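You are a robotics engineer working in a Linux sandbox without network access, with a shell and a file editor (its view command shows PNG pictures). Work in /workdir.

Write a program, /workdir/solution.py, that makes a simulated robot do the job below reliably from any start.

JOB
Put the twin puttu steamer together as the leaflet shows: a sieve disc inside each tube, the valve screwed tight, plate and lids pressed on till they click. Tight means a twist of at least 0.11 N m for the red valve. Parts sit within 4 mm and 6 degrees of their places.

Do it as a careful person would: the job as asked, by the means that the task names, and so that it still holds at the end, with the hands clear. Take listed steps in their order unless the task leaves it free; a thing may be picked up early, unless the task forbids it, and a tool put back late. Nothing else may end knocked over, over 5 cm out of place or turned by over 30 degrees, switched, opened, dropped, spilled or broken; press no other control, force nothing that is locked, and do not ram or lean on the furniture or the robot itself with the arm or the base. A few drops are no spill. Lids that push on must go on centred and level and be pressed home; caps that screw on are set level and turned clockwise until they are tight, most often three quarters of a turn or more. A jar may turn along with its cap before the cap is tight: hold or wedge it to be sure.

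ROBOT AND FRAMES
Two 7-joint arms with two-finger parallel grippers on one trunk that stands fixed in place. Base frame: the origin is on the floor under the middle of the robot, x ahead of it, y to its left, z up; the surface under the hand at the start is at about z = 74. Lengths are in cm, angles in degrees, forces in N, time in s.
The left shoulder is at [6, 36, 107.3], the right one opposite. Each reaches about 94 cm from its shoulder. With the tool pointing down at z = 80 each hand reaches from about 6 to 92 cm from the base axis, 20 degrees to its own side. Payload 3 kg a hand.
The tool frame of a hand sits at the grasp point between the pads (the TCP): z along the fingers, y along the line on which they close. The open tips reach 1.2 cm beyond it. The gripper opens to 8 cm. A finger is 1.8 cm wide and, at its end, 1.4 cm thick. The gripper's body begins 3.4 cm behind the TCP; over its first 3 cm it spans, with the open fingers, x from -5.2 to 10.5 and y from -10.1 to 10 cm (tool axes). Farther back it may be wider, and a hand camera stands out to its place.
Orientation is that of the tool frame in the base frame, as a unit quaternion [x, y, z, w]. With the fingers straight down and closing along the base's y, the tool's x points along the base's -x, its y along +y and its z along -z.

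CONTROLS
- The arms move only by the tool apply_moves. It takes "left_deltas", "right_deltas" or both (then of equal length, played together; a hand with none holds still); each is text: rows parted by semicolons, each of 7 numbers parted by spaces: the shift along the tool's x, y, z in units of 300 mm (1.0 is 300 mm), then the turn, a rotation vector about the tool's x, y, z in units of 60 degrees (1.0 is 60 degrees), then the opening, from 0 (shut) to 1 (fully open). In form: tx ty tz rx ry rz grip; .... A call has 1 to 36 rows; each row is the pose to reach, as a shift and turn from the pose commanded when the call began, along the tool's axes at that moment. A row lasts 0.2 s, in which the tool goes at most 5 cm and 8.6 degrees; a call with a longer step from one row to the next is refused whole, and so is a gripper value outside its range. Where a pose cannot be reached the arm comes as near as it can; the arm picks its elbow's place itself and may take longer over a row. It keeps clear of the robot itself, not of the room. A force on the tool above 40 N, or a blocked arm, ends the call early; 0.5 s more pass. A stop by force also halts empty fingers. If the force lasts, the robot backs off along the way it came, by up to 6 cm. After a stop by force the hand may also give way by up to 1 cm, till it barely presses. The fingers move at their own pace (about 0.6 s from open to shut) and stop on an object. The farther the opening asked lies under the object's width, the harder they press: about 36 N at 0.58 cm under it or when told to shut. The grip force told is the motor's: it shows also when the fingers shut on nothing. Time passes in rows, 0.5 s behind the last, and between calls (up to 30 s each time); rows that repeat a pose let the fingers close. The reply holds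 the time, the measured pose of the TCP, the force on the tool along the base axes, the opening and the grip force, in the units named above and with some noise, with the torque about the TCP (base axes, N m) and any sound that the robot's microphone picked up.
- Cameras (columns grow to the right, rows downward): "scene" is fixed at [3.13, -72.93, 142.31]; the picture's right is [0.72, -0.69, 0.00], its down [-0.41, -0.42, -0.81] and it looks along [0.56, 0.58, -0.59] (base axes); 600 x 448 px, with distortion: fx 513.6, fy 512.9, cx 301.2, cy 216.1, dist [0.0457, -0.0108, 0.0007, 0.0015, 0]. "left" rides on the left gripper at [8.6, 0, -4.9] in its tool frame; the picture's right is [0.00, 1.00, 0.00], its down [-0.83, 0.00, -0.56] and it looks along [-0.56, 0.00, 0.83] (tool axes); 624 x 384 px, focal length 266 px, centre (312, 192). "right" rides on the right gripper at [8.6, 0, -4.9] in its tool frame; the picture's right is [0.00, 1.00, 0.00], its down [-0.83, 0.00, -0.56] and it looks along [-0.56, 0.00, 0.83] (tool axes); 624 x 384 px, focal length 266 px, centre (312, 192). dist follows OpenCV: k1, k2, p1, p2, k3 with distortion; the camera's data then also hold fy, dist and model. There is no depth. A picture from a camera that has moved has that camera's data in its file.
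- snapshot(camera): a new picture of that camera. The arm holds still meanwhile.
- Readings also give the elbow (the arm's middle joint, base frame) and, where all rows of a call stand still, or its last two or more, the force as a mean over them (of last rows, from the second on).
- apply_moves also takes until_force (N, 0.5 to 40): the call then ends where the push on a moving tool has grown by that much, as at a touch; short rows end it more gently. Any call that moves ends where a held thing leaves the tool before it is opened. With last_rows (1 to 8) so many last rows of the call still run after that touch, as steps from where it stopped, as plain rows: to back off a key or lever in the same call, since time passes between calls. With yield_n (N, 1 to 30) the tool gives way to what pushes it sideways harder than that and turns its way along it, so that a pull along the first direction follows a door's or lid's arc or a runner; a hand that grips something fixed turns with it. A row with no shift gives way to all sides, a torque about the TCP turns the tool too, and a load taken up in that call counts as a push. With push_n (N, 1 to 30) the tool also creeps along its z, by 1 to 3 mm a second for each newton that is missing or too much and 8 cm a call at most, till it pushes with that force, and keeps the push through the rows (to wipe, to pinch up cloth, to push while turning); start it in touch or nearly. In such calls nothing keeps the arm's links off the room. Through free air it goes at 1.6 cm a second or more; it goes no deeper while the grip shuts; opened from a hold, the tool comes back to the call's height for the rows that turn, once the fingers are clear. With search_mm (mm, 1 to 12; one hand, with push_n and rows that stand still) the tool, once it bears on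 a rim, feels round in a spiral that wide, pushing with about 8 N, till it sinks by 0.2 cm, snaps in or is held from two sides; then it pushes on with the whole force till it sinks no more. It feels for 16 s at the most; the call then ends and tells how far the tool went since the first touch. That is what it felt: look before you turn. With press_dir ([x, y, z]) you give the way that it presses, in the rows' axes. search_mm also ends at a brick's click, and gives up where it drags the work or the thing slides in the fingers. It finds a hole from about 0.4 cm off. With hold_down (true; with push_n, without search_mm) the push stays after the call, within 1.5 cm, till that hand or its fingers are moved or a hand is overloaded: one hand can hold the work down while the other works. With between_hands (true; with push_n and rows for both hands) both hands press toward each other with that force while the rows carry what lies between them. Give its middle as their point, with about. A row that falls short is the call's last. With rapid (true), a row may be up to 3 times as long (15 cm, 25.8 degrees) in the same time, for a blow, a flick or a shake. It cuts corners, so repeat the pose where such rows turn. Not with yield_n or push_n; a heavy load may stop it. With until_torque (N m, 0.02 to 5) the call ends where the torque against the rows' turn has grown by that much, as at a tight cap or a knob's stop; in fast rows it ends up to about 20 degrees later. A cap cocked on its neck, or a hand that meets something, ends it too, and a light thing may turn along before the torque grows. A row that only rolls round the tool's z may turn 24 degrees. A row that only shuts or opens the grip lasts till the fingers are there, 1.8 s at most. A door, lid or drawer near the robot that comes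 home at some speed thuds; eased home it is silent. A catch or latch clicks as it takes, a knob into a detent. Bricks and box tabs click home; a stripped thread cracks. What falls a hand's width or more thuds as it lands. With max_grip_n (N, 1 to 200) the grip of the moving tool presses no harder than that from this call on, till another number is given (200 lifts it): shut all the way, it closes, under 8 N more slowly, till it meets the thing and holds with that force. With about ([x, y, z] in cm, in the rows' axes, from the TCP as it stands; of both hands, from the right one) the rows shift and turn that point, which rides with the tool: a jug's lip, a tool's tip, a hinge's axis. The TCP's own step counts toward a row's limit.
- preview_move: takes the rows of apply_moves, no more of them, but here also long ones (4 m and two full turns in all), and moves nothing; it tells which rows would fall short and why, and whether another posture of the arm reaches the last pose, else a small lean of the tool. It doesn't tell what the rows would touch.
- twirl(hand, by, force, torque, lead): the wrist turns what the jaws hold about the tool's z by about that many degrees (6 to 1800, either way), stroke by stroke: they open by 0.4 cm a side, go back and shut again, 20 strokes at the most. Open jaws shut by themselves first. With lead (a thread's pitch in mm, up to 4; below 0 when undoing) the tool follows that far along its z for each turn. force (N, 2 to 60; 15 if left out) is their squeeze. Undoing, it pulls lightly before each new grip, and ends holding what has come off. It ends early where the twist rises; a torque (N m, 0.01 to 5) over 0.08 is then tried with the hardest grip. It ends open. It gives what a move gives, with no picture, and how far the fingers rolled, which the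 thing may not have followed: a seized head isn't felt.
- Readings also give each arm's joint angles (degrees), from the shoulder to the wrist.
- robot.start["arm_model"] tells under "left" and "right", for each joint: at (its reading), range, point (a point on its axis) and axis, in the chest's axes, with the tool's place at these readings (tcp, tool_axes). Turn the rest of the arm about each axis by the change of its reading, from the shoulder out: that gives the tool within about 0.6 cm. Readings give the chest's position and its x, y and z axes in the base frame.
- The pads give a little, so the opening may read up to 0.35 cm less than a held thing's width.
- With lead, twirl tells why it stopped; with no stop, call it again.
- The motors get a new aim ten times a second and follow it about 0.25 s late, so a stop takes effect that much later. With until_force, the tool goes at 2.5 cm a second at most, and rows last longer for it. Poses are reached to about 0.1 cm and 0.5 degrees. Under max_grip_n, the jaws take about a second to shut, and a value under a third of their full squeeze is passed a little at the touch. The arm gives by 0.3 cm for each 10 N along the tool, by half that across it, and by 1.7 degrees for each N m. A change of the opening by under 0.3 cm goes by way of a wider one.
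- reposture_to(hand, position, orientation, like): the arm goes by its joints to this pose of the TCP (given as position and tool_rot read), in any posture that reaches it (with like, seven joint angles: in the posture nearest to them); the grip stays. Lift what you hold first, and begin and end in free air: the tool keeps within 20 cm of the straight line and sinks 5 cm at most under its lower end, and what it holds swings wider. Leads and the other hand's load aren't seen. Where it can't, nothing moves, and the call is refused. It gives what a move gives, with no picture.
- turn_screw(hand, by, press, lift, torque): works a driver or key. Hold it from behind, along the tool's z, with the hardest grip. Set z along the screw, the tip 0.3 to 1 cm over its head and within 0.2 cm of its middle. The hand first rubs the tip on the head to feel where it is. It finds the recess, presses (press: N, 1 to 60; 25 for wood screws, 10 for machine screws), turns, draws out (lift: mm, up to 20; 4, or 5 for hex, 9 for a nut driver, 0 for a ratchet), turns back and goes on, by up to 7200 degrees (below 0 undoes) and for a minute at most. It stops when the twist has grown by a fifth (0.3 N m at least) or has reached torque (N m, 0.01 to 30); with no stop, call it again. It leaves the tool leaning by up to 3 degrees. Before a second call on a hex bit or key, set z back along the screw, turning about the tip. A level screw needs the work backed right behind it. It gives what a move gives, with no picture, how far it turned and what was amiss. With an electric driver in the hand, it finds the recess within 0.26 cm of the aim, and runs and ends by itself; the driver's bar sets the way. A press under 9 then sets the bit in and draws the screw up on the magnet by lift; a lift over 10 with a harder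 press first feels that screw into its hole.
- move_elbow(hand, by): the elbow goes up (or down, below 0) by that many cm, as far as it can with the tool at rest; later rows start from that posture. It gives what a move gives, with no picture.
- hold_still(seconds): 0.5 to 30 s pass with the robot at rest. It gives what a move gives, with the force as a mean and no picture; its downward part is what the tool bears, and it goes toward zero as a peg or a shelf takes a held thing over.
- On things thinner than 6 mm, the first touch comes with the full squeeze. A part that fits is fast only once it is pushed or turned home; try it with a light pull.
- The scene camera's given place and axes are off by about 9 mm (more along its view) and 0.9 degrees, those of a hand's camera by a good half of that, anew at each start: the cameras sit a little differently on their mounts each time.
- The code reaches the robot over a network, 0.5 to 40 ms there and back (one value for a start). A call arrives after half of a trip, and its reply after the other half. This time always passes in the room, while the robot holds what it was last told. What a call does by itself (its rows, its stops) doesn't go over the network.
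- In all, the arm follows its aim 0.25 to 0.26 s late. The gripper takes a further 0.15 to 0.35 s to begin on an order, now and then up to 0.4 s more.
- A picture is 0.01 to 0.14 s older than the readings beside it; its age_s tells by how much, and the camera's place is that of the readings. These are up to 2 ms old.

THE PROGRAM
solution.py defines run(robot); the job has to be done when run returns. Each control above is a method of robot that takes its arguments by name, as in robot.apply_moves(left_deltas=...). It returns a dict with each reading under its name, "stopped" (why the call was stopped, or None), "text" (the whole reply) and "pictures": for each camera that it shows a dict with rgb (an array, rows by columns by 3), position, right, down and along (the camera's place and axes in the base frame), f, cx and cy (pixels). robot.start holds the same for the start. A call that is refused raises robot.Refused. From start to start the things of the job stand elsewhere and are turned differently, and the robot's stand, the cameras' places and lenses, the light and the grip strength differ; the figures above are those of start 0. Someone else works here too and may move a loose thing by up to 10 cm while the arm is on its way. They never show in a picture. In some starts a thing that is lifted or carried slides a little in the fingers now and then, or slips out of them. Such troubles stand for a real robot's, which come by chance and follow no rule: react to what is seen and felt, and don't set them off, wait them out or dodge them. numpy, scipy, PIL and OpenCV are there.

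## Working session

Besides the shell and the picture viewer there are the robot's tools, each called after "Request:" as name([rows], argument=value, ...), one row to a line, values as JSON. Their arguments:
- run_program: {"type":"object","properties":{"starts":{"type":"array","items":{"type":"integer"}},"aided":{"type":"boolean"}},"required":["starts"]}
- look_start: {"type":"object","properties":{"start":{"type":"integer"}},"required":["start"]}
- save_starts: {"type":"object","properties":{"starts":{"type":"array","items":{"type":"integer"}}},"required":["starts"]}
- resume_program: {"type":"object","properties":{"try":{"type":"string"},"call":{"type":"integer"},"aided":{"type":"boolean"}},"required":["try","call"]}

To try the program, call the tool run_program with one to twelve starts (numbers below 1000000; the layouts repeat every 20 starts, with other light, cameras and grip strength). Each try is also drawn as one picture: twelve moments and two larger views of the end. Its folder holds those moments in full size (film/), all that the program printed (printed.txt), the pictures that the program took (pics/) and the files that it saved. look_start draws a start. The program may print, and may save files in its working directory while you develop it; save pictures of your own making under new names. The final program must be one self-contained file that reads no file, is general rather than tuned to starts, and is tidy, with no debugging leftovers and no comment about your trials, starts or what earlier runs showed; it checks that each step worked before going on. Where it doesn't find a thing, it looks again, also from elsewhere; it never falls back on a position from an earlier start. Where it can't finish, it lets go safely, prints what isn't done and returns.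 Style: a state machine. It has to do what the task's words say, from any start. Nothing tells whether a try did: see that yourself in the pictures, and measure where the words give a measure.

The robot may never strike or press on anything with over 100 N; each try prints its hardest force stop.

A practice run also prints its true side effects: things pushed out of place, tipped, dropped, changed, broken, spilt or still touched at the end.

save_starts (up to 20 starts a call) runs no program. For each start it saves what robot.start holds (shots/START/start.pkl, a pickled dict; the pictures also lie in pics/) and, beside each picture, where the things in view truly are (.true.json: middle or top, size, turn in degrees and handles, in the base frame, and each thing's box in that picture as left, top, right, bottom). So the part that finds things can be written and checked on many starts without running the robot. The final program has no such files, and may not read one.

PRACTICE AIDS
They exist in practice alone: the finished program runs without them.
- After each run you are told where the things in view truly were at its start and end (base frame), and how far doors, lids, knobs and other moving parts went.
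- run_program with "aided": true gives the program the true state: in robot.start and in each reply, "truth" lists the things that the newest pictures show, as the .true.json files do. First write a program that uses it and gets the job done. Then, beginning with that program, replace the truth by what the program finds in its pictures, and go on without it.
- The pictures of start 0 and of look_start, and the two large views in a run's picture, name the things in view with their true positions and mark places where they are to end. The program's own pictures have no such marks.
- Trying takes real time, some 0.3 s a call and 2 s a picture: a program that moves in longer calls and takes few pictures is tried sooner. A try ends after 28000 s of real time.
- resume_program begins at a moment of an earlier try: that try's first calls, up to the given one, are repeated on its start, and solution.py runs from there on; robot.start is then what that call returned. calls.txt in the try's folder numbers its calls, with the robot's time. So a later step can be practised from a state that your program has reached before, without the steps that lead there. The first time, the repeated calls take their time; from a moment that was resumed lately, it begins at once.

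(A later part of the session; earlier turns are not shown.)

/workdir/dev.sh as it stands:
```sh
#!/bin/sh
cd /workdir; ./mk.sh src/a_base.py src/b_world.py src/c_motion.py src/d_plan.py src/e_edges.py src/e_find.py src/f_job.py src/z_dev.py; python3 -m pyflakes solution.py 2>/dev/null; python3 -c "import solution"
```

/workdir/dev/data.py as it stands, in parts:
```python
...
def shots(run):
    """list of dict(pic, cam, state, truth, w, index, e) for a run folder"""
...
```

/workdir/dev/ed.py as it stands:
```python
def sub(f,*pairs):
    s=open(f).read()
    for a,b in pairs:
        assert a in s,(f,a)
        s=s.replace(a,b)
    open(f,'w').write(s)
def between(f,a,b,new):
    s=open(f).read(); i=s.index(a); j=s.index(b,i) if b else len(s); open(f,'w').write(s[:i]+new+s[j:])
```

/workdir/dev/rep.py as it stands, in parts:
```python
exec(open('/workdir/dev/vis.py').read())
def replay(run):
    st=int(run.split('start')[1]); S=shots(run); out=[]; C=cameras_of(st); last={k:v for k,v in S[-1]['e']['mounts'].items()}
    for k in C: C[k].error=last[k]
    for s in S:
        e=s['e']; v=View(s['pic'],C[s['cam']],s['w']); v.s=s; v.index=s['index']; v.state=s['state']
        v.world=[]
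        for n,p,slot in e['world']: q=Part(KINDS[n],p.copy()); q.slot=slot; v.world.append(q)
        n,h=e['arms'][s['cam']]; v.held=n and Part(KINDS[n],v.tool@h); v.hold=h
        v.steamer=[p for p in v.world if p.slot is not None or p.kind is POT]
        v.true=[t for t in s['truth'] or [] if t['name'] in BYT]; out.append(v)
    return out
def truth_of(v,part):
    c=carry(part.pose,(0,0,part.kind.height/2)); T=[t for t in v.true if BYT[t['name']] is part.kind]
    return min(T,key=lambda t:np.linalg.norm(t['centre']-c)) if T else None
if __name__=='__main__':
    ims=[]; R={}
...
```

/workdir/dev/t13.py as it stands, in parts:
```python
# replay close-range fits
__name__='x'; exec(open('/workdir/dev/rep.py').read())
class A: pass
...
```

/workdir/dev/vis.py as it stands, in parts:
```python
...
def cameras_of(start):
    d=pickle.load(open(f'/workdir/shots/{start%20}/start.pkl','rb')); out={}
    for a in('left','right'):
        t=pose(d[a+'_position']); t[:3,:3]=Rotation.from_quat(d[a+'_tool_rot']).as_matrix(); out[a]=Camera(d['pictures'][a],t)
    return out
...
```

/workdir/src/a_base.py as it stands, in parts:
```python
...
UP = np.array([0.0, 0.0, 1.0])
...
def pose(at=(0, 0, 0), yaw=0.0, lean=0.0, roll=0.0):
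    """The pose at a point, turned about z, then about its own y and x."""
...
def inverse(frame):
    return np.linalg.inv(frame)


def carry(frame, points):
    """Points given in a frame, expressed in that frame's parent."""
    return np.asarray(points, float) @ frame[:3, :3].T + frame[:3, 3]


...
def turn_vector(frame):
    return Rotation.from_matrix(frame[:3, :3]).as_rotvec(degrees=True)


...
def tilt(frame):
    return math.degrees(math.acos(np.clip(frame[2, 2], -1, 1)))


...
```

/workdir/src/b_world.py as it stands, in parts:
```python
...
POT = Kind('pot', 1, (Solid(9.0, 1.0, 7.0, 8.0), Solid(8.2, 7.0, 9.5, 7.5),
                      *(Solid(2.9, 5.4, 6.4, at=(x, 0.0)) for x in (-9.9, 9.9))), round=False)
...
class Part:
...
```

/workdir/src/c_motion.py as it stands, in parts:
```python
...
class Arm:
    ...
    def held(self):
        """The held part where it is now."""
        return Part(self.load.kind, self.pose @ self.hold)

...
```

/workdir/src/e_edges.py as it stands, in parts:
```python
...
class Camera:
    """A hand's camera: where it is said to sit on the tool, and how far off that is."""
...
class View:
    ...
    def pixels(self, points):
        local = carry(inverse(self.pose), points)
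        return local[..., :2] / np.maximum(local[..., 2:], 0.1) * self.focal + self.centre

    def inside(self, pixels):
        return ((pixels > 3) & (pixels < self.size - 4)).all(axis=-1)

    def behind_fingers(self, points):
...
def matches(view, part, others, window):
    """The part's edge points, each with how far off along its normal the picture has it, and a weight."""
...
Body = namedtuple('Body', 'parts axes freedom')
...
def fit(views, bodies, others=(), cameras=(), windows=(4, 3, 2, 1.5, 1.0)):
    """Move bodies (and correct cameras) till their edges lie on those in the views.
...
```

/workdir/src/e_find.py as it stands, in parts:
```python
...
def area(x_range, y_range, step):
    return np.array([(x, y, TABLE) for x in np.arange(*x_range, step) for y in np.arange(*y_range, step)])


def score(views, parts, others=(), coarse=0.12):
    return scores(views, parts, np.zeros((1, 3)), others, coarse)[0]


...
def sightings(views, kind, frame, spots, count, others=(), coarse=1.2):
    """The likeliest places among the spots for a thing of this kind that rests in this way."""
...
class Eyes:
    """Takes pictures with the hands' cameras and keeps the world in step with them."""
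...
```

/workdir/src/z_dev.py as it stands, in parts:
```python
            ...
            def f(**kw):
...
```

```bash
cd /workdir; for s in 50 56; do echo "#### $s"; grep -v "False$\|True$\|locate\|hold \|true held\|stroke [0-3]" runs/018_start$s/out.txt | cut -c1-150; done
```

```text
#### 50
[20 35s] calibrate: the left hand did not reach its goal
[51 95s]    calibrated [0.75 0.76 0.79 0.75 0.74 0.79 0.75 0.69] [ 0.   -0.08  0.66  0.34  0.55 -0.  ] [ 0.44 -0.13 -0.75  0.15 -0.07 -0.02]
[52 101s] == gasket right 0 cost 0.2 [ 0.  0. -0.]
[63 136s]       SLID score 0.80 [-0.03 -0.    0.14] [ 0.5 -0.1  0. ]
[67 142s]    seat gasket False off [-0.01 -0.03  0.8 ] [-0.2, 0.2, 0.4]
[70 145s]    home gasket True [ 0.04 -0.03 -0.04] tilt 0.3 turn 0.3
[70 145s] == plate left 1 cost 5.1 [-5. -0.  0.]
[87 178s]    seat plate True off [-0.   -0.03  0.19] [0.6, 0.1, -1.7]
[88 183s] heard snap
[88 183s]    press 22.0 ['snap'] [ 0.07 -0.03  0.03]
[91 187s]    home plate True [ 0.09 -0.09  0.03] tilt 0.0 turn 0.1
[91 187s] == valve right 0 cost 2.4 [ 75. -12.   0.]
[93 198s] approach: the right hand did not reach its goal
[106 220s] == valve right 0 cost 2.4 [ 75. -12.  -0.]
[108 235s] approach: the right hand did not reach its goal
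[121 258s] == valve right 0 cost 2.4 [ 75. -12.  -0.]
[123 273s] approach: the right hand did not reach its goal
[136 295s] == valve right 0 cost 2.4 [ 60. -12.  -0.]
[138 311s] approach: the right hand did not reach its goal
[151 333s] == valve right 0 cost 2.4 [ 75. -12.  -0.]
[153 348s] approach: the right hand did not reach its goal
[166 371s] == valve right 0 cost 2.4 [ 75. -12.  -0.]
[168 386s] approach: the right hand did not reach its goal
[181 409s] == valve right 0 cost 2.4 [ 75. -12.   0.]
[183 425s] approach: the right hand did not reach its goal
[196 447s] == valve right 0 cost 2.4 [ 75. -12.  -0.]
[198 465s] approach: the right hand did not reach its goal
[211 488s] == valve right 0 cost 2.4 [ 75. -12.  -0.]
[213 507s] approach: the right hand did not reach its goal
[227 531s] == valve right 0 cost 2.4 [ 75. -12.  -0.]
[229 548s] approach: the right hand did not reach its goal
[242 571s] == valve right 0 cost 2.4 [ 75. -12.   0.]
[244 588s] approach: the right hand did not reach its goal
[257 610s] == valve right 0 cost 2.4 [ 75. -12.   0.]
[259 628s] approach: the right hand did not reach its goal
[272 650s] == valve right 0 cost 2.4 [ 75. -12.  -0.]
[275 669s] approach: the right hand did not reach its goal
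[288 692s] == valve right 0 cost 2.4 [ 75. -12.   0.]
[290 708s] approach: the right hand did not reach its goal
[291 714s] not done
[291 714s] END wall 889
#### 56
[30 60s]    calibrated [0.74 0.77 0.79 0.73 0.76 0.72 0.79 0.73] [ 0.75  0.28 -0.11 -0.42 -0.08  0.12] [-0.4   0.2   0.18  0.29 -0.14  0.51]
[31 66s] == gasket right 0 cost 0.1 [ 0. -0.  0.]
[43 102s]       SLID score 0.84 [ 0.07 -0.05  0.19] [2.3 0.4 0. ]
[45 104s]       SLID score 0.82 [-0.04  0.02 -0.03] [-0.  0.  0.]
[49 108s]    seat gasket False off [-0.06  0.04  1.05] [0.2, -0.2, -0.2]
[52 111s]    home gasket True [-0.01  0.08  0.02] tilt 0.1 turn 0.1
[52 111s] == plate right 0 cost 4.8 [21.  0.  0.]
[68 139s]    seat plate True off [ 0.07 -0.01  0.39] [-0.1, -0.9, -2.4]
[69 145s] heard snap
[69 145s]    press 22.0 ['snap'] [ 0.06 -0.03  0.03]
[72 148s]    home plate True [ 0.08 -0.    0.04] tilt 0.1 turn 0.2
[72 148s] == valve left 0 cost 0.8 [ 0. -0. -0.]
[84 171s] stopped stopped in row 14 (left hand): the held thing left the tool; the commanded pose is now the measured one
[84 171s] bring: the valve slipped out of the fingers
[97 192s] == valve left 0 cost 1.1 [-45.  -0.   0.]
[114 230s]    seat valve True off [ 0.06 -0.    0.79] [-0.1, 0.4, -0.1]
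[118 235s]    seat valve True off [ 0.18 -0.07  0.82] [-0.8, -0.2, 1.0]
[122 240s]    seat valve True off [0.07 0.11 0.84] [-0.8, 0.1, -0.1]
[126 245s]    seat valve True off [-0.08  0.08  0.51] [-0.7, -1.2, 0.1]
[129 249s]    home valve True [-0.11  0.04  0.01] tilt 1.5 turn 1.5
[176 337s]    rose at 115 [0.02, -0.08, -0.08] 2.47
[177 343s]    stroke 4 turned 136 z 86.19 w 2.38 True [0.01, 0.0, -0.02] [0.7, 1.0, 0.2]
[183 358s] == sieve left 1 cost 0.1 [-15.   0.   0.]
[199 390s]    seat sieve True off [ 0.02 -0.05  0.02] [-0.4, 0.4, 0.3]
[202 394s]    home sieve True [ 0.08 -0.07 -0.03] tilt 0.1 turn 0.1
[202 394s] == sieve right 0 cost 3.1 [ 60. -12.   0.]
[204 406s] approach: the right hand did not reach its goal
[217 428s] == sieve right 0 cost 3.1 [ 60. -12.   0.]
[219 443s] approach: the right hand did not reach its goal
[232 465s] == sieve right 0 cost 3.1 [ 60. -12.   0.]
[234 481s] approach: the right hand did not reach its goal
[248 505s] == sieve right 0 cost 3.1 [ 60. -12.   0.]
[250 522s] approach: the right hand did not reach its goal
[263 544s] == sieve right 0 cost 3.1 [ 60. -12.   0.]
[265 561s] approach: the right hand did not reach its goal
[278 583s] == sieve right 0 cost 3.1 [ 60. -12.   0.]
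[280 600s] approach: the right hand did not reach its goal
[293 623s] == sieve right 0 cost 3.1 [ 60. -12.   0.]
[295 641s] approach: the right hand did not reach its goal
[308 663s] == sieve right 0 cost 3.1 [ 60. -12.   0.]
[310 680s] approach: the right hand did not reach its goal
[324 704s] == sieve right 0 cost 3.1 [ 60. -12.   0.]
[326 720s] approach: the right hand did not reach its goal
[339 743s] == sieve right 0 cost 3.1 [ 60. -12.   0.]
[341 758s] approach: the right hand did not reach its goal
[354 780s] == sieve right 0 cost 3.1 [ 60. -12.   0.]
[356 796s] approach: the right hand did not reach its goal
[369 818s] == sieve right 0 cost 3.1 [ 60. -12.   0.]
[372 837s] approach: the right hand did not reach its goal
[385 859s] == sieve right 0 cost 3.1 [ 60. -12.   0.]
[387 874s] approach: the right hand did not reach its goal
[401 898s] == sieve right 0 cost 3.1 [ 60. -12.   0.]
[403 913s] approach: the right hand did not reach its goal
[404 919s] not done
[404 919s] END wall 1202
```

```bash
cd /workdir; cat > dev/calls.py <<'E'
import pickle,sys,numpy as np
np.set_printoptions(suppress=True,linewidth=200,precision=2)
from scipy.spatial.transform import Rotation as R
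L=pickle.load(open(f'/workdir/runs/{sys.argv[1]}/log.pkl','rb'))
a,b=int(sys.argv[2]),int(sys.argv[3]); J=len(sys.argv)>4
for i in range(a,min(b+1,len(L)+1)):
    e=L[i-1]; r=e['r']; kw=e['kw']
    arm=kw.get('camera') or kw.get('hand') or ('left' if 'left_deltas' in kw else 'right')
    if e['name']=='snapshot': print(i,e['state'],'snapshot',arm); continue
    n=len(kw.get(arm+'_deltas','').split(';'))
    m=R.from_quat(r[arm+'_tool_rot']).as_matrix()@np.diag([-1,1,-1]); ang=R.from_matrix(m).as_euler('ZYX',degrees=True)
    print(i,e['state'],e['name'][:5],arm,n,{k:v for k,v in kw.items() if not k.endswith('deltas') and k not in('hand','like','position','orientation')},'t%.0f'%r['time'],r[arm+'_position'],np.round(ang),'w',r[arm+'_gripper_width'],'F',r[arm+'_contact_force'],'T',r[arm+'_torque'],r.get('heard') or '',(r.get('stopped') or '')[:200], (r[arm+'_joint angles'],r[arm+'_elbow']) if J else '')
E
python3 dev/calls.py 018_start50 90 95 j; python3 dev/calls.py 018_start50 14 21 j; python3 dev/calls.py 018_start46 89 94 j;  python3 dev/calls.py 018_start46 108 111 j; python3 dev/calls.py 018_start46 190 206;  python3 dev/calls.py 018_start47 138 141
```

```text
90 release apply left 7 {} t187 [59.78, 4.17, 91.59] [-90.   0.   0.] w 8.02 F [0.4, -0.5, 0.0] T [-0.01, 0.03, 0.02]   ([17.0, 24.4, 14.6, 110.0, -8.2, 46.6, -54.0], [24.83, 28.17, 132.77])
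91 release snapshot left
92 approach apply left 22 {} t192 [42.01, 46.05, 105.95] [ 0. -0.  0.] w 8.02 F [0.0, -0.6, -0.4] T [0.01, -0.01, 0.0]   ([-12.0, -30.3, -3.3, 150.3, -2.2, 59.9, -13.7], [-2.42, 34.58, 138.58])
93 approach apply right 30 {} t198 [35.71, 29.93, 106.39] [ 68. -11.  -0.] w 5.53 F [0.6, 0.9, 0.0] T [0.0, 0.02, 0.03]   ([32.7, 32.2, 42.2, 86.1, -24.6, 59.5, 10.6], [21.6, -19.32, 130.56])
94 recover apply right 22 {} t203 [42.0, -46.16, 106.0] [0. 0. 0.] w 5.53 F [0.6, -0.1, -0.3] T [0.05, 0.02, 0.0]   ([-18.4, -30.1, 2.5, 150.0, 1.4, 60.3, -17.0], [-1.93, -33.02, 138.74])
95 survey apply left 11 {} t206 [49.8, 39.9, 112.64] [ 0. 20. -0.] w 8.02 F [-0.4, 0.0, -0.6] T [0.0, -0.01, -0.02]   ([-8.3, -8.0, 3.6, 117.0, -0.9, 91.0, -4.5], [9.69, 36.06, 139.98])
14 calibrate apply left 22 {} t26 [39.54, -27.81, 112.67] [ 8.  2. -2.] w 7.97 F [3.9, 28.1, 4.3] T [-1.78, -0.1, 0.97]   ([49.8, 32.7, 17.7, 65.5, -6.6, 81.5, 73.6], [19.31, 16.32, 129.7])
15 calibrate snapshot left
16 calibrate apply left 28 {} t28 [39.6, -27.84, 112.67] [ 8.  3. -3.] w 7.97 F [2.0, 28.8, 4.3] T [-1.79, -0.08, 0.92]   ([49.5, 32.8, 17.9, 65.5, -6.3, 81.3, 73.1], [19.7, 16.36, 129.67])
17 calibrate snapshot left
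18 calibrate apply left 19 {} t29 [39.6, -27.84, 112.67] [ 8.  3. -3.] w 7.97 F [2.7, 29.9, 4.5] T [-1.76, -0.07, 0.91]   ([49.5, 32.8, 17.9, 65.5, -6.3, 81.3, 73.1], [19.7, 16.36, 129.67])
19 calibrate snapshot left
20 calibrate apply left 25 {} t35 [44.22, 45.37, 109.39] [-2.  0.  3.] w 7.97 F [0.1, 0.0, -0.1] T [0.0, -0.01, 0.0]   ([14.9, -31.5, -24.5, 143.4, -17.1, 66.5, -1.5], [-2.88, 42.03, 138.37])
21 recover apply left 8 {} t37 [42.01, 46.18, 106.05] [-0.  0.  0.] w 7.97 F [-0.8, -0.4, 0.4] T [0.03, 0.0, 0.0]   ([14.1, -34.1, -27.8, 149.6, -17.4, 62.4, -1.7], [-4.25, 42.88, 137.42])
89 release snapshot left
90 wedge_pot apply left 16 {} t187 [74.82, 2.62, 88.99] [-98. -35.   0.] w 0.0 F [0.1, 0.5, 0.4] T [-0.03, -0.05, -0.01]   ([-7.2, 56.0, 38.7, 77.7, 4.4, 48.2, -85.7], [36.36, 34.52, 119.58])
91 wedge_pot snapshot left
92 wedge_pot apply left 6 {} t189 [74.91, 2.66, 83.25] [-99. -35.  -0.] w 0.0 F [0.3, 1.3, -0.2] T [0.0, -0.01, 0.01]   ([-5.8, 62.1, 37.3, 75.0, 3.5, 46.1, -88.0], [37.19, 34.09, 116.24])
93 wedge_pot apply left 9 {'until_force': 4.0} t191 [74.89, 2.64, 80.35] [-99. -35.   0.] w 0.0 F [-0.5, 0.5, 0.6] T [0.01, -0.02, 0.03]  stopped in row 9 (left hand): the force on the tool changed by as much as was asked; the commanded pose now lies on the row's line, as far along as the tool got ([-5.2, 65.0, 36.7, 74.2, 3.2, 43.7, -89.2], [37.79, 33.84, 114.83])
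94 recover apply left 26 {} t197 [41.92, 45.93, 106.09] [-0. -0.  0.] w 0.0 F [-0.1, -1.0, -1.7] T [-0.01, 0.01, 0.03]   ([-45.0, -34.5, 27.6, 149.9, 17.3, 62.4, -29.9], [0.3, 24.93, 137.54])
108 wedge_pot apply left 27 {} t231 [74.65, 2.91, 89.19] [-98. -35.  -0.] w 0.0 F [-0.5, 0.0, 1.1] T [0.02, 0.0, -0.02]   ([-20.0, 68.2, 59.8, 77.8, -24.1, 50.6, -71.2], [37.32, 39.73, 115.31])
109 wedge_pot snapshot left
110 wedge_pot apply left 7 {} t233 [74.76, 2.73, 83.05] [-98. -35.  -0.] w 0.0 F [0.0, -0.2, 1.0] T [0.02, 0.0, 0.0]   ([-18.0, 74.1, 57.7, 75.3, -26.7, 47.6, -72.8], [38.17, 39.11, 112.03])
111 wedge_pot apply left 9 {'until_force': 4.0} t235 [74.91, 2.76, 80.08] [-98. -35.  -0.] w 0.0 F [0.3, -0.1, -0.2] T [0.03, 0.04, -0.01]  stopped in row 9 (left hand): the force on the tool changed by as much as was asked; the commanded pose now lies on the row's line, as far along as the tool got ([-16.6, 76.9, 56.2, 73.2, -26.9, 46.5, -74.4], [38.53, 38.47, 110.26])
190 survey snapshot left
191 survey apply left 11 {} t435 [59.67, 17.71, 112.34] [ 0. 20.  0.] w 7.96 F [-0.2, -0.8, 0.3] T [0.0, 0.01, 0.03]   
192 survey snapshot left
193 survey apply right 11 {} t438 [49.74, -40.06, 112.47] [ 0. 20. -0.] w 7.97 F [0.0, 0.2, 0.0] T [-0.02, -0.01, -0.01]   
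194 survey snapshot right
195 survey apply right 10 {} t440 [71.72, -38.01, 112.34] [ 0. 20.  0.] w 7.97 F [0.0, 0.2, 0.4] T [0.0, -0.01, 0.02]   
196 survey snapshot right
197 survey apply right 11 {} t443 [60.0, -17.89, 112.24] [-0. 20. -0.] w 7.97 F [-0.2, -0.4, -0.4] T [0.02, 0.0, 0.01]   
198 survey snapshot right
199 wedge_pot apply right 16 {} t453 [41.97, -45.88, 106.01] [0. 0. 0.] w 7.97 F [0.3, -0.7, 0.3] T [0.0, 0.03, 0.03]   
200 wedge_pot apply left 26 {} t460 [74.43, 2.85, 89.21] [-96. -35.  -0.] w 0.0 F [0.1, -0.3, 0.0] T [-0.02, -0.01, 0.0]   
201 wedge_pot snapshot left
202 wedge_pot apply left 7 {} t462 [74.35, 3.08, 83.19] [-97. -35.   0.] w 0.0 F [-0.6, -0.3, -0.7] T [0.01, 0.01, -0.02]   
203 wedge_pot apply left 9 {'until_force': 4.0} t465 [74.5, 2.95, 80.08] [-96. -35.  -0.] w 0.0 F [1.4, 1.1, 2.6] T [0.04, 0.06, -0.02]   
204 wedge_pot apply left 2 {} t466 [74.36, 2.85, 80.11] [-96. -35.  -0.] w 0.0 F [2.0, 1.3, 0.4] T [0.0, 0.03, -0.02]   
205 wedge_pot apply left 2 {} t466 [74.38, 2.85, 80.09] [-97. -35.   0.] w 0.0 F [1.3, -0.1, 2.2] T [0.06, 0.06, -0.04]   
206 tighten apply right 24 {} t473 [59.23, -14.04, 106.12] [172.   0.   0.] w 3.64 F [0.1, 0.1, -0.4] T [-0.01, -0.01, 0.01]   
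138 tighten apply right 3 {} t281 [51.69, -2.89, 86.1] [-140.    0.   -0.] w 2.54 F [0.7, 0.4, -1.2] T [0.02, 0.0, 0.02]   
139 tighten apply right 17 {'until_torque': 0.1} t284 [51.51, -2.94, 86.08] [105.   0.  -0.] w 2.54 F [0.5, -0.8, -1.0] T [0.0, -0.02, 0.0]  stopped in row 13 (right hand): the torque grew by the amount asked; the commanded pose is now the measured one 
140 tighten apply right 36 {'until_torque': 0.2} t288 [51.5, -2.99, 86.08] [92.  0. -0.] w 2.54 F [0.3, -0.9, 0.7] T [-0.01, 0.0, 0.03]  stopped in row 8 (right hand): the torque grew by the amount asked; the commanded pose is now the measured one 
141 tighten apply right 3 {} t289 [51.5, -2.99, 86.08] [92.  0. -0.] w 3.65 F [0.2, 0.5, 0.7] T [0.03, 0.0, 0.02]   
```

View /workdir/runs/018_start50/film.png

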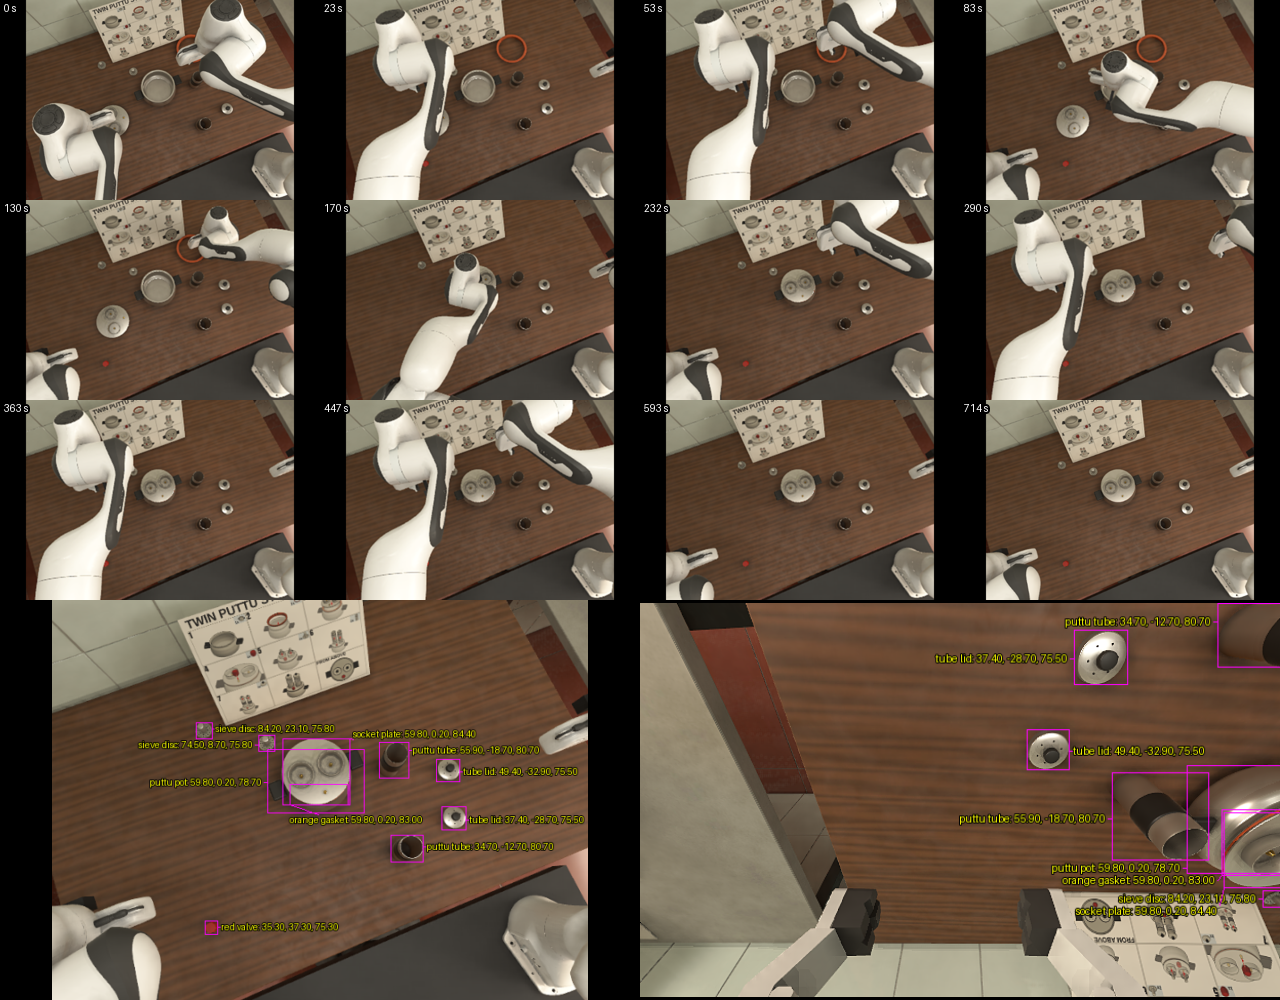

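```bash
cd /workdir; sed -n '/== tube/,$p' runs/018_start49/out.txt | head -75 | cut -c1-140; python3 dev/calls.py 018_start50 1 14
```

```text
[90 187s] == tube right None cost 0.1 [45. -0. -0.]
[93 200s]    locate ['tube'] 1 score 0.70 [ 0.    0.03 -0.  ] turn 0.0 
[95 202s]    locate ['tube'] 1 score 0.72 [ 0.03  0.04 -0.  ] turn 0.0 
[101 209s]    locate ['tube'] 1 score 0.67 [ 0.09 -0.02  0.  ] turn 0.0 
[106 221s]    locate ['tube'] 1 score 0.63 [-0.05 -0.03 -0.  ] turn 0.0 
[116 246s]    locate ['pot', 'gasket'] 4 score 0.74 [-0.08  0.17  0.  ] turn 0.1 
[116 246s]    locate ['plate'] 1 score 0.75 [-0.03  0.01 -0.05] turn 0.1 
[119 251s]    locate ['pot', 'gasket'] 4 score 0.48 [-0.1  -0.02  0.  ] turn 0.4 
[119 251s]    locate ['plate'] 1 score 0.50 [0.12 0.03 0.07] turn 0.2 
[123 260s]    stroke 0 turned 240 z 86.34 w 2.38 False [0.0, 0.01, 0.0] [1.6, -1.0, -0.4]
[129 273s]    stroke 1 turned 240 z 86.28 w 2.50 False [0.04, 0.01, 0.01] [-0.4, 0.6, -0.1]
[135 286s]    stroke 2 turned 240 z 86.20 w 2.55 False [0.0, 0.03, -0.01] [-0.4, 0.1, 0.0]
[143 300s]    stroke 3 turned 240 z 86.11 w 2.39 False [-0.27, -0.05, 0.0] [0.5, 1.0, 0.2]
[150 312s]    rose at 108 [-0.01, -0.02, -0.12] 2.52
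[151 317s]    stroke 4 turned 133 z 86.09 w 2.39 True [0.01, -0.03, -0.15] [-0.9, 0.4, 1.1]
[157 332s]    locate ['pot', 'gasket'] 4 score 0.70 [ 0.14  0.05 -0.  ] turn 0.2 
[157 332s] == sieve left 0 cost 0.1 [ 0. -0.  0.]
[159 338s]    locate ['sieve'] 1 score 0.71 [-0.01  0.04 -0.  ] turn 0.0 
[161 339s]    locate ['sieve'] 1 score 0.78 [-0.01 -0.   -0.  ] turn 0.0 
[167 346s]    locate ['sieve'] 1 score 0.78 [-0.01 -0.05  0.  ] turn 0.0 
[169 354s]       true held sieve disc [ 0.05  0.11 -0.02] 1
[169 354s]    hold sieve was 0.28
[169 354s]    locate ['pot', 'gasket'] 4 score 0.74 [ 0.01 -0.05 -0.  ] turn 0.0 
[169 354s]    locate ['plate'] 1 score 0.75 [ 0.01 -0.01 -0.03] turn 0.0 
[171 357s]       true held sieve disc [0.02 0.06 0.  ] 0
[171 357s]    hold sieve was 0.20
[171 357s]    locate ['pot', 'gasket'] 4 score 0.70 [ 0.   -0.03  0.  ] turn 0.0 
[171 357s]    locate ['plate'] 1 score 0.69 [-0.01  0.01  0.03] turn 0.1 
[173 364s]    seat sieve True off [-0.01  0.03  0.  ] [-0.7, -0.3, 0.4]
[176 368s]    locate ['sieve'] 1 score 0.32 [0.02 0.06 0.  ] turn 0.3 
[176 368s]    home sieve True [0.02 0.06 0.  ] tilt 0.3 turn 0.3
[176 368s]    locate ['sieve'] 1 score 0.31 [0.03 0.06 0.  ] turn 0.0 
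[176 368s] == sieve left 1 cost 2.9 [-60. -12.   0.]
[178 373s]    locate ['sieve'] 1 score 0.76 [-0.01 -0.02  0.  ] turn 0.0 
[180 375s]    locate ['sieve'] 1 score 0.79 [-0.02  0.04 -0.  ] turn 0.0 
[186 382s]    locate ['sieve'] 1 score 0.75 [-0.   -0.08  0.  ] turn 0.0 
[188 389s]       true held sieve disc [ 0.08  0.04 -0.14] 1
[188 389s]    hold sieve was 0.50
[188 389s]    locate ['pot', 'gasket'] 5 score 0.66 [-0.    0.01  0.  ] turn 0.3 
[188 389s]    locate ['plate'] 1 score 0.68 [0.   0.01 0.01] turn 0.0 
[190 391s]       true held sieve disc [ 0.13  0.04 -0.17] 1
[190 391s]    hold sieve was 0.39
[190 391s]    locate ['pot', 'gasket'] 5 score 0.61 [ 0.   -0.01  0.  ] turn 0.0 
[190 391s]    locate ['plate'] 1 score 0.62 [0.   0.01 0.01] turn 0.1 
[192 399s]    seat sieve True off [ 0.04  0.03 -0.03] [-0.6, -0.5, -0.1]
[195 403s]    locate ['sieve'] 1 score 0.35 [-0.05  0.05 -0.03] turn 0.1 
[195 403s]    home sieve True [-0.05  0.05 -0.03] tilt 0.1 turn 0.1
[195 403s]    locate ['sieve'] 1 score 0.35 [-0.07  0.07 -0.  ] turn 0.0 
[195 403s] == tube right 0 cost 0.1 [15. -0. -0.]
[198 414s]    locate ['tube'] 1 score 0.65 [ 0.02  0.04 -0.  ] turn 0.0 
[200 416s]    locate ['tube'] 1 score 0.68 [-0.   -0.01 -0.  ] turn 0.0 
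[206 422s]    locate ['tube'] 1 score 0.65 [ 0.03 -0.05  0.  ] turn 0.0 
[208 429s]       true held puttu tube [-0.15  0.04  0.12] 2
[208 429s]    hold tube was 0.59
[208 429s]    locate ['pot', 'gasket'] 6 score 0.65 [ 0.    0.01 -0.  ] turn 0.1 
[208 429s]    locate ['plate'] 1 score 0.81 [ 0.02  0.02 -0.1 ] turn 0.2 
[210 431s]       true held puttu tube [-0.19  0.03  0.18] 2
[210 431s]    hold tube was 0.60
[210 431s]    locate ['pot', 'gasket'] 6 score 0.63 [-0.01 -0.01  0.  ] turn 0.1 
[210 431s]    locate ['plate'] 1 score 0.79 [-0.  0. -0.] turn 0.1 
[212 437s]    seat tube True off [ 0.04 -0.01  2.28] [-0.8, 0.6, 0.1]
[214 439s]       true held puttu tube [-0.14  0.03  0.16] 2
[214 439s]    hold tube was 0.58
[214 439s]    locate ['pot', 'gasket'] 6 score 0.63 [ 0.    0.01 -0.  ] turn 0.1 
[214 439s]    locate ['plate'] 1 score 0.79 [-0.    0.   -0.02] turn 0.1 
[216 444s]    seat tube True off [ 0.16 -0.03  2.33] [0.3, 0.3, 0.7]
[218 446s]       true held puttu tube [-0.14  0.07  0.12] 2
[218 446s]    hold tube was 0.57
[218 446s]    locate ['pot', 'gasket'] 6 score 0.63 [-0.  0.  0.] turn 0.0 
[218 446s]    locate ['plate'] 1 score 0.79 [-0.   -0.    0.02] turn 0.0 
[220 452s]    seat tube True off [0.17 0.06 2.29] [-0.6, -0.3, 0.3]
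[222 454s]       true held puttu tube [-0.19  0.06  0.18] 2
[222 454s]    hold tube was 0.57
[222 454s]    locate ['pot', 'gasket'] 6 score 0.63 [-0.01 -0.01  0.  ] turn 0.1 
[222 454s]    locate ['plate'] 1 score 0.79 [-0.  0.  0.] turn 0.0 
1 survey apply left 10 {} t3 [49.83, 40.12, 112.43] [-0. 20. -0.] w 7.97 F [0.6, -0.2, 0.0] T [0.01, 0.05, 0.03]   
2 survey snapshot left
3 survey apply left 10 {} t5 [71.77, 38.02, 112.37] [ 0. 20. -0.] w 7.97 F [0.4, -0.2, 0.5] T [0.0, 0.02, -0.03]   
4 survey snapshot left
5 survey apply left 11 {} t8 [59.57, 17.88, 112.24] [-0. 20. -0.] w 7.97 F [-0.7, 0.8, 0.4] T [0.03, 0.0, -0.02]   
6 survey snapshot left
7 survey apply right 11 {} t11 [49.82, -39.93, 112.39] [ 0. 20.  0.] w 7.99 F [0.1, 1.0, 0.2] T [0.01, 0.02, -0.03]   
8 survey snapshot right
9 survey apply right 10 {} t13 [71.78, -38.09, 112.41] [ 0. 20.  0.] w 7.99 F [-0.4, -0.3, -0.1] T [0.01, 0.0, -0.03]   
10 survey snapshot right
11 survey apply right 11 {} t16 [59.74, -17.92, 112.08] [-0. 20. -0.] w 7.99 F [0.1, -0.6, -0.3] T [-0.01, 0.01, 0.0]   
12 survey snapshot right
13 calibrate apply right 16 {} t23 [42.02, -46.14, 106.14] [-0. -0. -0.] w 7.99 F [1.1, -0.2, -1.0] T [-0.03, 0.01, -0.01]   
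14 calibrate apply left 22 {} t26 [39.54, -27.81, 112.67] [ 8.  2. -2.] w 7.97 F [3.9, 28.1, 4.3] T [-1.78, -0.1, 0.97]   
```

```bash
cd /workdir; cat dev/data.py; cat > dev/t14.py <<'E'
exec(open('/workdir/dev/rep.py').read().split("if __name__")[0])
import glob
for run in sys.argv[1:]:
    V=replay(run)[:6]
    for v in V: v.camera.error=np.eye(4)
    true=[t for v in V for t in v.true if BYT[t['name']] is POT][0]['centre']
    spots=area(*Eyes.WORK_AREA,1.0); out=[]
    for k,v in enumerate(V):
        for s in sightings([v],POT,Eyes.ON_TABLE,spots,1,coarse=2.0):
            n=len(matches(v,s.part,[],1.5)[0])
            out.append('%d:%.2f(%.0f,n%d)'%(k,s.score,np.linalg.norm(s.part.pose[:2,3]-true[:2]),n))
    print(run,*out)
E
python3 dev/t14.py 018_start50 018_start46 018_start47 018_start48 018_start49 018_start51 018_start52 018_start54 018_start55 018_start56 017_start40 017_start41 017_start43 017_start45
```

```text
import pickle,glob,numpy as np,cv2
from PIL import Image
NAMES = {'pot': 'puttu pot', 'gasket': 'orange gasket', 'sieve': 'sieve disc', 'tube': 'puttu tube', 'plate': 'socket plate', 'valve': 'red valve', 'lid': 'tube lid'}
def shots(run):
    """list of dict(pic, cam, state, truth, w, index, e) for a run folder"""
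    d=glob.glob(f'/workdir/runs/{run}')[0]; L=pickle.load(open(d+'/log.pkl','rb')); out=[]
    if 'tag' in L[0]: return [dict(pic=l['pic'],cam=l['cam'],state=l['tag'],truth=l['truth'],w=l['w'],index=i,e=None) for i,l in enumerate(L)]
    fs=sorted((f for f in glob.glob(d+'/pics/*.png') if '/000_' not in f),key=lambda f:int(f.split('/')[-1].split('_')[0])); w={'left':8,'right':8}; k=0
    for i,e in enumerate(L):
        for a in w: w[a]=e['r'].get(a+'_gripper_width',w[a])
        if e['name']=='snapshot':
            c=e['kw']['camera']; out.append(dict(pic=dict(e['cam'],rgb=np.array(Image.open(fs[k]).convert('RGB'))),cam=c,state=e['state'],truth=e['r'].get('truth'),w=w[c],index=i+1,e=e)); k+=1
    return out
def alltruth(S):
    T=[]
    for s in S: T+=[t for t in s['truth'] if not any(u['name']==t['name'] and np.linalg.norm(np.subtract(u['centre'],t['centre']))<2 for u in T)]
    return T
018_start50 0:0.42(25,n25) 1:0.38(1,n78) 2:0.23(43,n27) 3:0.34(30,n30) 4:0.55(39,n17) 5:0.50(41,n17)
018_start46 0:0.14(22,n48) 1:0.42(28,n38) 2:0.11(54,n45) 3:0.25(3,n94) 4:0.56(1,n156) 5:0.41(50,n13)
018_start47 0:0.50(2,n139) 1:0.40(4,n69) 2:0.57(1,n193) 3:0.27(32,n26) 4:0.46(25,n17) 5:0.73(1,n180)
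018_start48 0:0.35(28,n15) 1:0.15(26,n180) 2:0.69(0,n167) 3:0.36(28,n18) 4:0.29(1,n148) 5:0.68(1,n195)
018_start49 0:0.46(1,n83) 1:0.49(1,n54) 2:0.54(1,n173) 3:0.33(30,n53) 4:0.58(47,n17) 5:0.71(0,n190)
018_start51 0:0.57(1,n152) 1:0.59(1,n77) 2:0.56(1,n201) 3:0.29(4,n58) 4:0.21(46,n92) 5:0.52(1,n169)
018_start52 0:0.24(22,n83) 1:0.29(3,n88) 2:0.09(53,n51) 3:0.21(28,n147) 4:0.44(45,n15) 5:0.64(0,n161)
018_start54 0:0.63(1,n159) 1:0.31(26,n29) 2:0.77(1,n223) 3:0.40(1,n28) 4:0.27(43,n123) 5:0.62(2,n161)
018_start55 0:0.37(26,n14) 1:0.26(27,n74) 2:0.58(1,n178) 3:0.35(30,n50) 4:0.29(43,n40) 5:0.72(1,n178)
018_start56 0:0.22(23,n36) 1:0.25(30,n81) 2:0.71(1,n166) 3:0.62(1,n135) 4:0.69(1,n148) 5:0.77(1,n185)
017_start40 0:0.45(2,n91) 1:0.66(2,n48) 2:0.56(2,n179) 3:0.55(1,n141) 4:0.47(36,n17) 5:0.62(0,n192)
017_start41 0:0.21(26,n76) 1:0.53(1,n56) 2:0.61(1,n158) 3:0.56(1,n135) 4:0.52(1,n158) 5:0.55(1,n182)
017_start43 0:0.60(1,n94) 1:0.31(28,n17) 2:0.69(0,n185) 3:0.22(84,n73) 4:0.41(46,n17) 5:0.17(62,n44)
017_start45 0:0.44(34,n7) 1:0.30(32,n72) 2:0.64(0,n151) 3:0.58(0,n125) 4:0.61(0,n164) 5:0.65(0,n207)
```

```bash
cd /workdir; python3 - <<'E'
exec(open('dev/ed.py').read())
sub('src/e_edges.py',("""    def inside(self, pixels):
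        return ((pixels > 3) & (pixels < self.size - 4)).all(axis=-1)
""","""    def inside(self, pixels, margin=3):
        return ((pixels > margin) & (pixels < self.size - 1 - margin)).all(axis=-1)
"""))
E
cat > dev/t14.py <<'E'
exec(open('/workdir/dev/rep.py').read().split("if __name__")[0])
import glob
for run in sys.argv[1:]:
    V=replay(run)[:6]
    for v in V: v.camera.error=np.eye(4)
    true=[t for v in V for t in v.true if BYT[t['name']] is POT][0]['centre']
    spots=area(*Eyes.WORK_AREA,1.0); out=[]
    for k,v in enumerate(V):
        sp=spots[v.inside(v.pixels(spots+POT.height*UP),30)]
        for s in sightings([v],POT,Eyes.ON_TABLE,sp,2,coarse=2.0):
            n=len(matches(v,s.part,[],1.5)[0])
            if s.score>.3: out.append('%d:%.2f(%.0f,n%d)'%(k,s.score,np.linalg.norm(s.part.pose[:2,3]-true[:2]),n))
    print(run,*out)
E
python3 dev/t14.py 018_start50 018_start46 018_start47 018_start48 018_start49 018_start51 018_start52 018_start54 018_start55 018_start56 017_start40 017_start41 017_start43 017_start45
```

```text
018_start50 0:0.42(25,n25) 1:0.38(1,n78) 2:0.58(1,n177) 2:0.58(1,n177) 3:0.31(29,n42) 3:0.53(1,n103) 4:0.36(3,n88) 5:0.65(1,n179)
018_start46 2:0.57(1,n140) 4:0.56(1,n156) 5:0.72(1,n181)
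018_start47 0:0.50(2,n139) 1:0.40(4,n69) 2:0.57(1,n193) 3:0.33(3,n86) 5:0.73(1,n180)
018_start48 0:0.32(28,n19) 2:0.69(0,n167) 3:0.52(1,n151) 5:0.68(1,n195)
018_start49 2:0.54(1,n173) 3:0.34(30,n52) 3:0.65(0,n144) 4:0.64(0,n105) 4:0.30(2,n129) 5:0.71(0,n190) 5:0.35(26,n80)
018_start51 0:0.57(1,n152) 1:0.59(1,n77) 2:0.56(1,n201) 5:0.52(1,n169)
018_start52 2:0.57(0,n133) 3:0.51(0,n103) 4:0.63(0,n130) 5:0.64(0,n161)
018_start54 0:0.63(1,n159) 1:0.35(0,n88) 2:0.77(1,n223) 5:0.62(2,n161)
018_start55 1:0.31(2,n82) 2:0.58(1,n178) 3:0.35(30,n50) 4:0.33(2,n82) 5:0.72(1,n178)
018_start56 2:0.71(1,n166) 3:0.62(1,n135) 4:0.69(1,n148) 5:0.77(1,n185)
017_start40 0:0.45(2,n91) 2:0.56(2,n179) 3:0.55(1,n141) 4:0.60(0,n71) 5:0.62(0,n192)
017_start41 2:0.61(1,n158) 3:0.56(1,n135) 4:0.52(1,n158) 5:0.55(1,n182)
017_start43 0:0.60(1,n94) 1:0.66(1,n164) 2:0.69(0,n185) 5:0.53(1,n148)
017_start45 2:0.64(0,n151) 3:0.58(0,n125) 4:0.61(0,n164) 5:0.65(0,n207) 5:0.65(0,n207)
```

```bash
cd /workdir; cat > dev/t15.py <<'E'
exec(open('/workdir/dev/rep.py').read().split("if __name__")[0])
R={}
for run in sys.argv[1:]:
    for v in replay(run):
        if v.held and v.state in('bring','seat'):
            k=v.held.kind; t=truth_of(v,v.held)
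            if not t: continue
            def err(p): return v.tool[:3,:3].T@(t['centre']-carry(p.pose,(0,0,k.height/2)))
            was=score([v],[v.held]); part=Part(k,v.held.pose.copy())
            fit([v],[Body([part],v.tool,(0.5,0.05,0.5,3,6,0))],windows=(6,4,3,2,1.5,1.0)); now=score([v],[part])
            d=v.tool[:3,:3].T@(part.pose[:3,3]-v.held.pose[:3,3])
            R.setdefault(k.name,[]).append('%s:%d %s was %.2f gain %5.2f foot %s  err0 %s err1 %s tilt true %d was %.1f now %.1f'%(run[-2:],v.index,v.state[:4],was,now-was,*[' '.join('%5.2f'%x for x in a) for a in (d,err(v.held),err(part))],t['tilt'],tilt(v.held.pose),tilt(part.pose)))
print(t)
for k in ('tube','valve'):
    print(k); print('\n'.join(l for l in R[k] if 'seat' in l))
pickle.dump(R,open('/tmp/t15.pkl','wb'))
E
python3 dev/t15.py 018_start{46,47,48,49,51,52,54,55,56}
```

```text
{'name': 'sieve disc', 'centre': [60.4, -6.2, 88.9], 'size': [4.4, 4.4, 3.6], 'yaw': 99.0, 'tilt': 0, 'foot_top_z': [87.1, 90.7]}
tube
46:327 seat was 0.74 gain -0.01 foot  0.05  0.02 -0.03  err0  0.06  0.03  0.01 err1  0.04  0.03  0.04 tilt true 0 was 0.2 now 0.2
46:348 seat was 0.55 gain  0.11 foot -0.01  0.12 -0.05  err0 -0.01  0.05 -0.09 err1  0.03 -0.01 -0.04 tilt true 0 was 0.4 now 0.2
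47:250 seat was 0.66 gain  0.02 foot  0.02 -0.02  0.03  err0  0.01 -0.07  0.01 err1 -0.00 -0.07 -0.02 tilt true 0 was 0.2 now 0.1
47:270 seat was 0.73 gain -0.01 foot  0.02 -0.08 -0.00  err0 -0.04 -0.06 -0.04 err1 -0.05 -0.03 -0.04 tilt true 1 was 0.2 now 0.5
48:214 seat was 0.52 gain  0.06 foot -0.09  0.08  0.03  err0 -0.09  0.02 -0.04 err1  0.00 -0.04 -0.07 tilt true 0 was 0.3 now 0.5
48:234 seat was 0.63 gain  0.02 foot -0.06  0.10 -0.03  err0  0.01  0.15 -0.06 err1  0.05  0.08 -0.04 tilt true 0 was 0.2 now 0.4
49:210 seat was 0.56 gain  0.12 foot -0.37 -0.06  0.18  err0 -0.18 -0.01  0.21 err1 -0.04  0.05  0.02 tilt true 2 was 0.3 now 1.9
49:214 seat was 0.56 gain  0.11 foot -0.37 -0.06  0.18  err0 -0.14 -0.02  0.15 err1  0.00  0.04 -0.04 tilt true 2 was 0.2 now 1.8
49:218 seat was 0.55 gain  0.12 foot -0.37 -0.05  0.19  err0 -0.17  0.02  0.14 err1 -0.03  0.08 -0.05 tilt true 2 was 0.3 now 2.0
49:222 seat was 0.55 gain  0.12 foot -0.37 -0.06  0.18  err0 -0.22  0.01  0.20 err1 -0.08  0.07  0.01 tilt true 2 was 0.2 now 1.8
49:226 seat was 0.55 gain  0.12 foot -0.37 -0.05  0.18  err0 -0.10 -0.00  0.18 err1  0.04  0.06 -0.01 tilt true 2 was 0.2 now 1.8
49:230 seat was 0.55 gain  0.13 foot -0.35 -0.06  0.19  err0 -0.11 -0.04  0.19 err1  0.02  0.03 -0.00 tilt true 3 was 0.5 now 2.3
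49:234 seat was 0.56 gain  0.12 foot -0.27 -0.05  0.19  err0 -0.11 -0.04  0.18 err1 -0.01  0.02 -0.02 tilt true 2 was 0.1 now 1.4
49:236 seat was 0.71 gain -0.04 foot  0.00 -0.00 -0.04  err0  0.01  0.07 -0.07 err1  0.01  0.09 -0.04 tilt true 1 was 0.4 now 0.5
49:257 seat was 0.64 gain  0.06 foot  0.03  0.05 -0.00  err0 -0.02  0.06  0.02 err1 -0.05  0.01  0.02 tilt true 0 was 0.2 now 0.2
51:201 seat was 0.61 gain  0.10 foot  0.19  0.05 -0.01  err0  0.11  0.07  0.03 err1 -0.03  0.04  0.03 tilt true 0 was 0.2 now 0.3
51:247 seat was 0.43 gain  0.27 foot  0.17 -0.10  0.31  err0  0.04 -0.12  0.34 err1  0.04 -0.04  0.02 tilt true 1 was 0.2 now 1.4
51:249 seat was 0.51 gain  0.20 foot  0.11 -0.12  0.06  err0  0.10 -0.08  0.07 err1  0.02  0.01  0.01 tilt true 0 was 0.5 now 0.3
52:209 seat was 0.70 gain  0.01 foot  0.06 -0.01 -0.01  err0  0.02  0.05 -0.02 err1 -0.02  0.05 -0.01 tilt true 0 was 0.4 now 0.4
52:231 seat was 0.72 gain  0.03 foot  0.01 -0.01 -0.02  err0 -0.05  0.09 -0.02 err1 -0.02  0.07 -0.00 tilt true 0 was 0.3 now 0.3
54:211 seat was 0.71 gain -0.02 foot  0.16  0.07 -0.02  err0  0.08 -0.04 -0.02 err1 -0.01 -0.06  0.00 tilt true 0 was 0.2 now 0.9
54:232 seat was 0.73 gain  0.03 foot  0.19 -0.03 -0.02  err0  0.18 -0.03 -0.02 err1  0.05 -0.02 -0.00 tilt true 0 was 0.1 now 0.5
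55:196 seat was 0.67 gain  0.06 foot  0.22  0.16 -0.23  err0  0.07  0.06  0.03 err1 -0.15 -0.03  0.26 tilt true 0 was 0.3 now 0.6
55:217 seat was 0.63 gain  0.09 foot  0.06 -0.16  0.10  err0  0.04 -0.10  0.03 err1  0.04  0.01 -0.07 tilt true 1 was 0.2 now 0.8
valve
46:84 seat was 0.32 gain  0.23 foot  0.28  0.03 -0.08  err0  0.34  0.06 -0.05 err1  0.07  0.03  0.03 tilt true 0 was 0.4 now 0.4
47:87 seat was 0.61 gain  0.02 foot -0.09 -0.01  0.01  err0 -0.10  0.02  0.01 err1 -0.01  0.01  0.01 tilt true 1 was 0.5 now 0.6
48:104 seat was 0.48 gain  0.09 foot  0.13 -0.04 -0.04  err0  0.03 -0.14 -0.03 err1 -0.10 -0.10  0.01 tilt true 0 was 0.3 now 0.3
49:85 seat was 0.61 gain  0.02 foot  0.13  0.03 -0.04  err0  0.11  0.12  0.03 err1 -0.01  0.09  0.07 tilt true 1 was 0.4 now 1.1
51:89 seat was 0.31 gain  0.17 foot  0.09  0.00  0.01  err0  0.12 -0.17  0.02 err1  0.01 -0.15  0.01 tilt true 0 was 0.4 now 1.4
52:87 seat was 0.62 gain  0.00 foot -0.01  0.01 -0.03  err0  0.11  0.03 -0.05 err1  0.12  0.02 -0.02 tilt true 0 was 0.4 now 0.6
54:83 seat was 0.65 gain  0.03 foot  0.06  0.00 -0.04  err0  0.00 -0.06 -0.05 err1 -0.05 -0.08 -0.01 tilt true 0 was 0.3 now 0.7
55:84 seat was 0.42 gain  0.08 foot -0.06  0.00 -0.04  err0  0.05  0.04 -0.04 err1  0.11  0.03 -0.01 tilt true 0 was 0.1 now 0.4
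56:112 seat was 0.57 gain  0.10 foot  0.07  0.02  0.02  err0  0.06  0.07  0.04 err1  0.00  0.05  0.02 tilt true 0 was 0.1 now 0.3
56:116 seat was 0.55 gain  0.11 foot  0.08  0.01  0.02  err0  0.07  0.01  0.06 err1  0.01 -0.01  0.04 tilt true 0 was 0.0 now 0.4
56:120 seat was 0.56 gain  0.11 foot  0.04  0.02  0.03  err0  0.04  0.07  0.02 err1  0.01  0.05 -0.01 tilt true 0 was 0.4 now 0.2
56:124 seat was 0.56 gain  0.11 foot  0.06  0.02  0.03  err0  0.05  0.04  0.07 err1 -0.00  0.01  0.04 tilt true 0 was 0.3 now 0.2
```

```bash
cd /workdir; python3 - <<'E'
exec(open('dev/ed.py').read())
sub('dev/rep.py',("""S=shots(run); out=[]; C=cameras_of(st); last=""","""S=shots(run); out=[]; C={s['cam']:Camera(s['pic'],tool_of(s['e']['r'],s['cam'])) for s in S[::-1]}; last="""),
("def replay(run):","""def tool_of(r,a):
    t=pose(r[a+'_position']); t[:3,:3]=Rotation.from_quat(r[a+'_tool_rot']).as_matrix(); return t
def replay(run):"""),("v.tool@h)","tool_of(e['r'],s['cam'])@h)"))
E
cat > /tmp/a.py <<'E'
exec(open('/workdir/dev/rep.py').read().split("if __name__")[0])
for run in ['018_start46','018_start49']:
  V=replay(run)
  for v in V[::4]:
    t=tool_of(v.s['e']['r'],v.s['cam']); m=inverse(t)@v.stated
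    print(v.index,v.s['cam'],np.round(m[:3,3],3),np.round(turn_vector(m),2),v.s['pic'].get('age_s'),v.s['e']['r'][v.s['cam']+'_tool_rot'],v.s['pic']['position'])
E
python3 /tmp/a.py
```

```text
Traceback (most recent call last):
  File "/tmp/a.py", line 3, in <module>
    V=replay(run)
  File "<string>", line 5, in replay
  File "<string>", line 3, in tool_of
KeyError: 'right_position'
```

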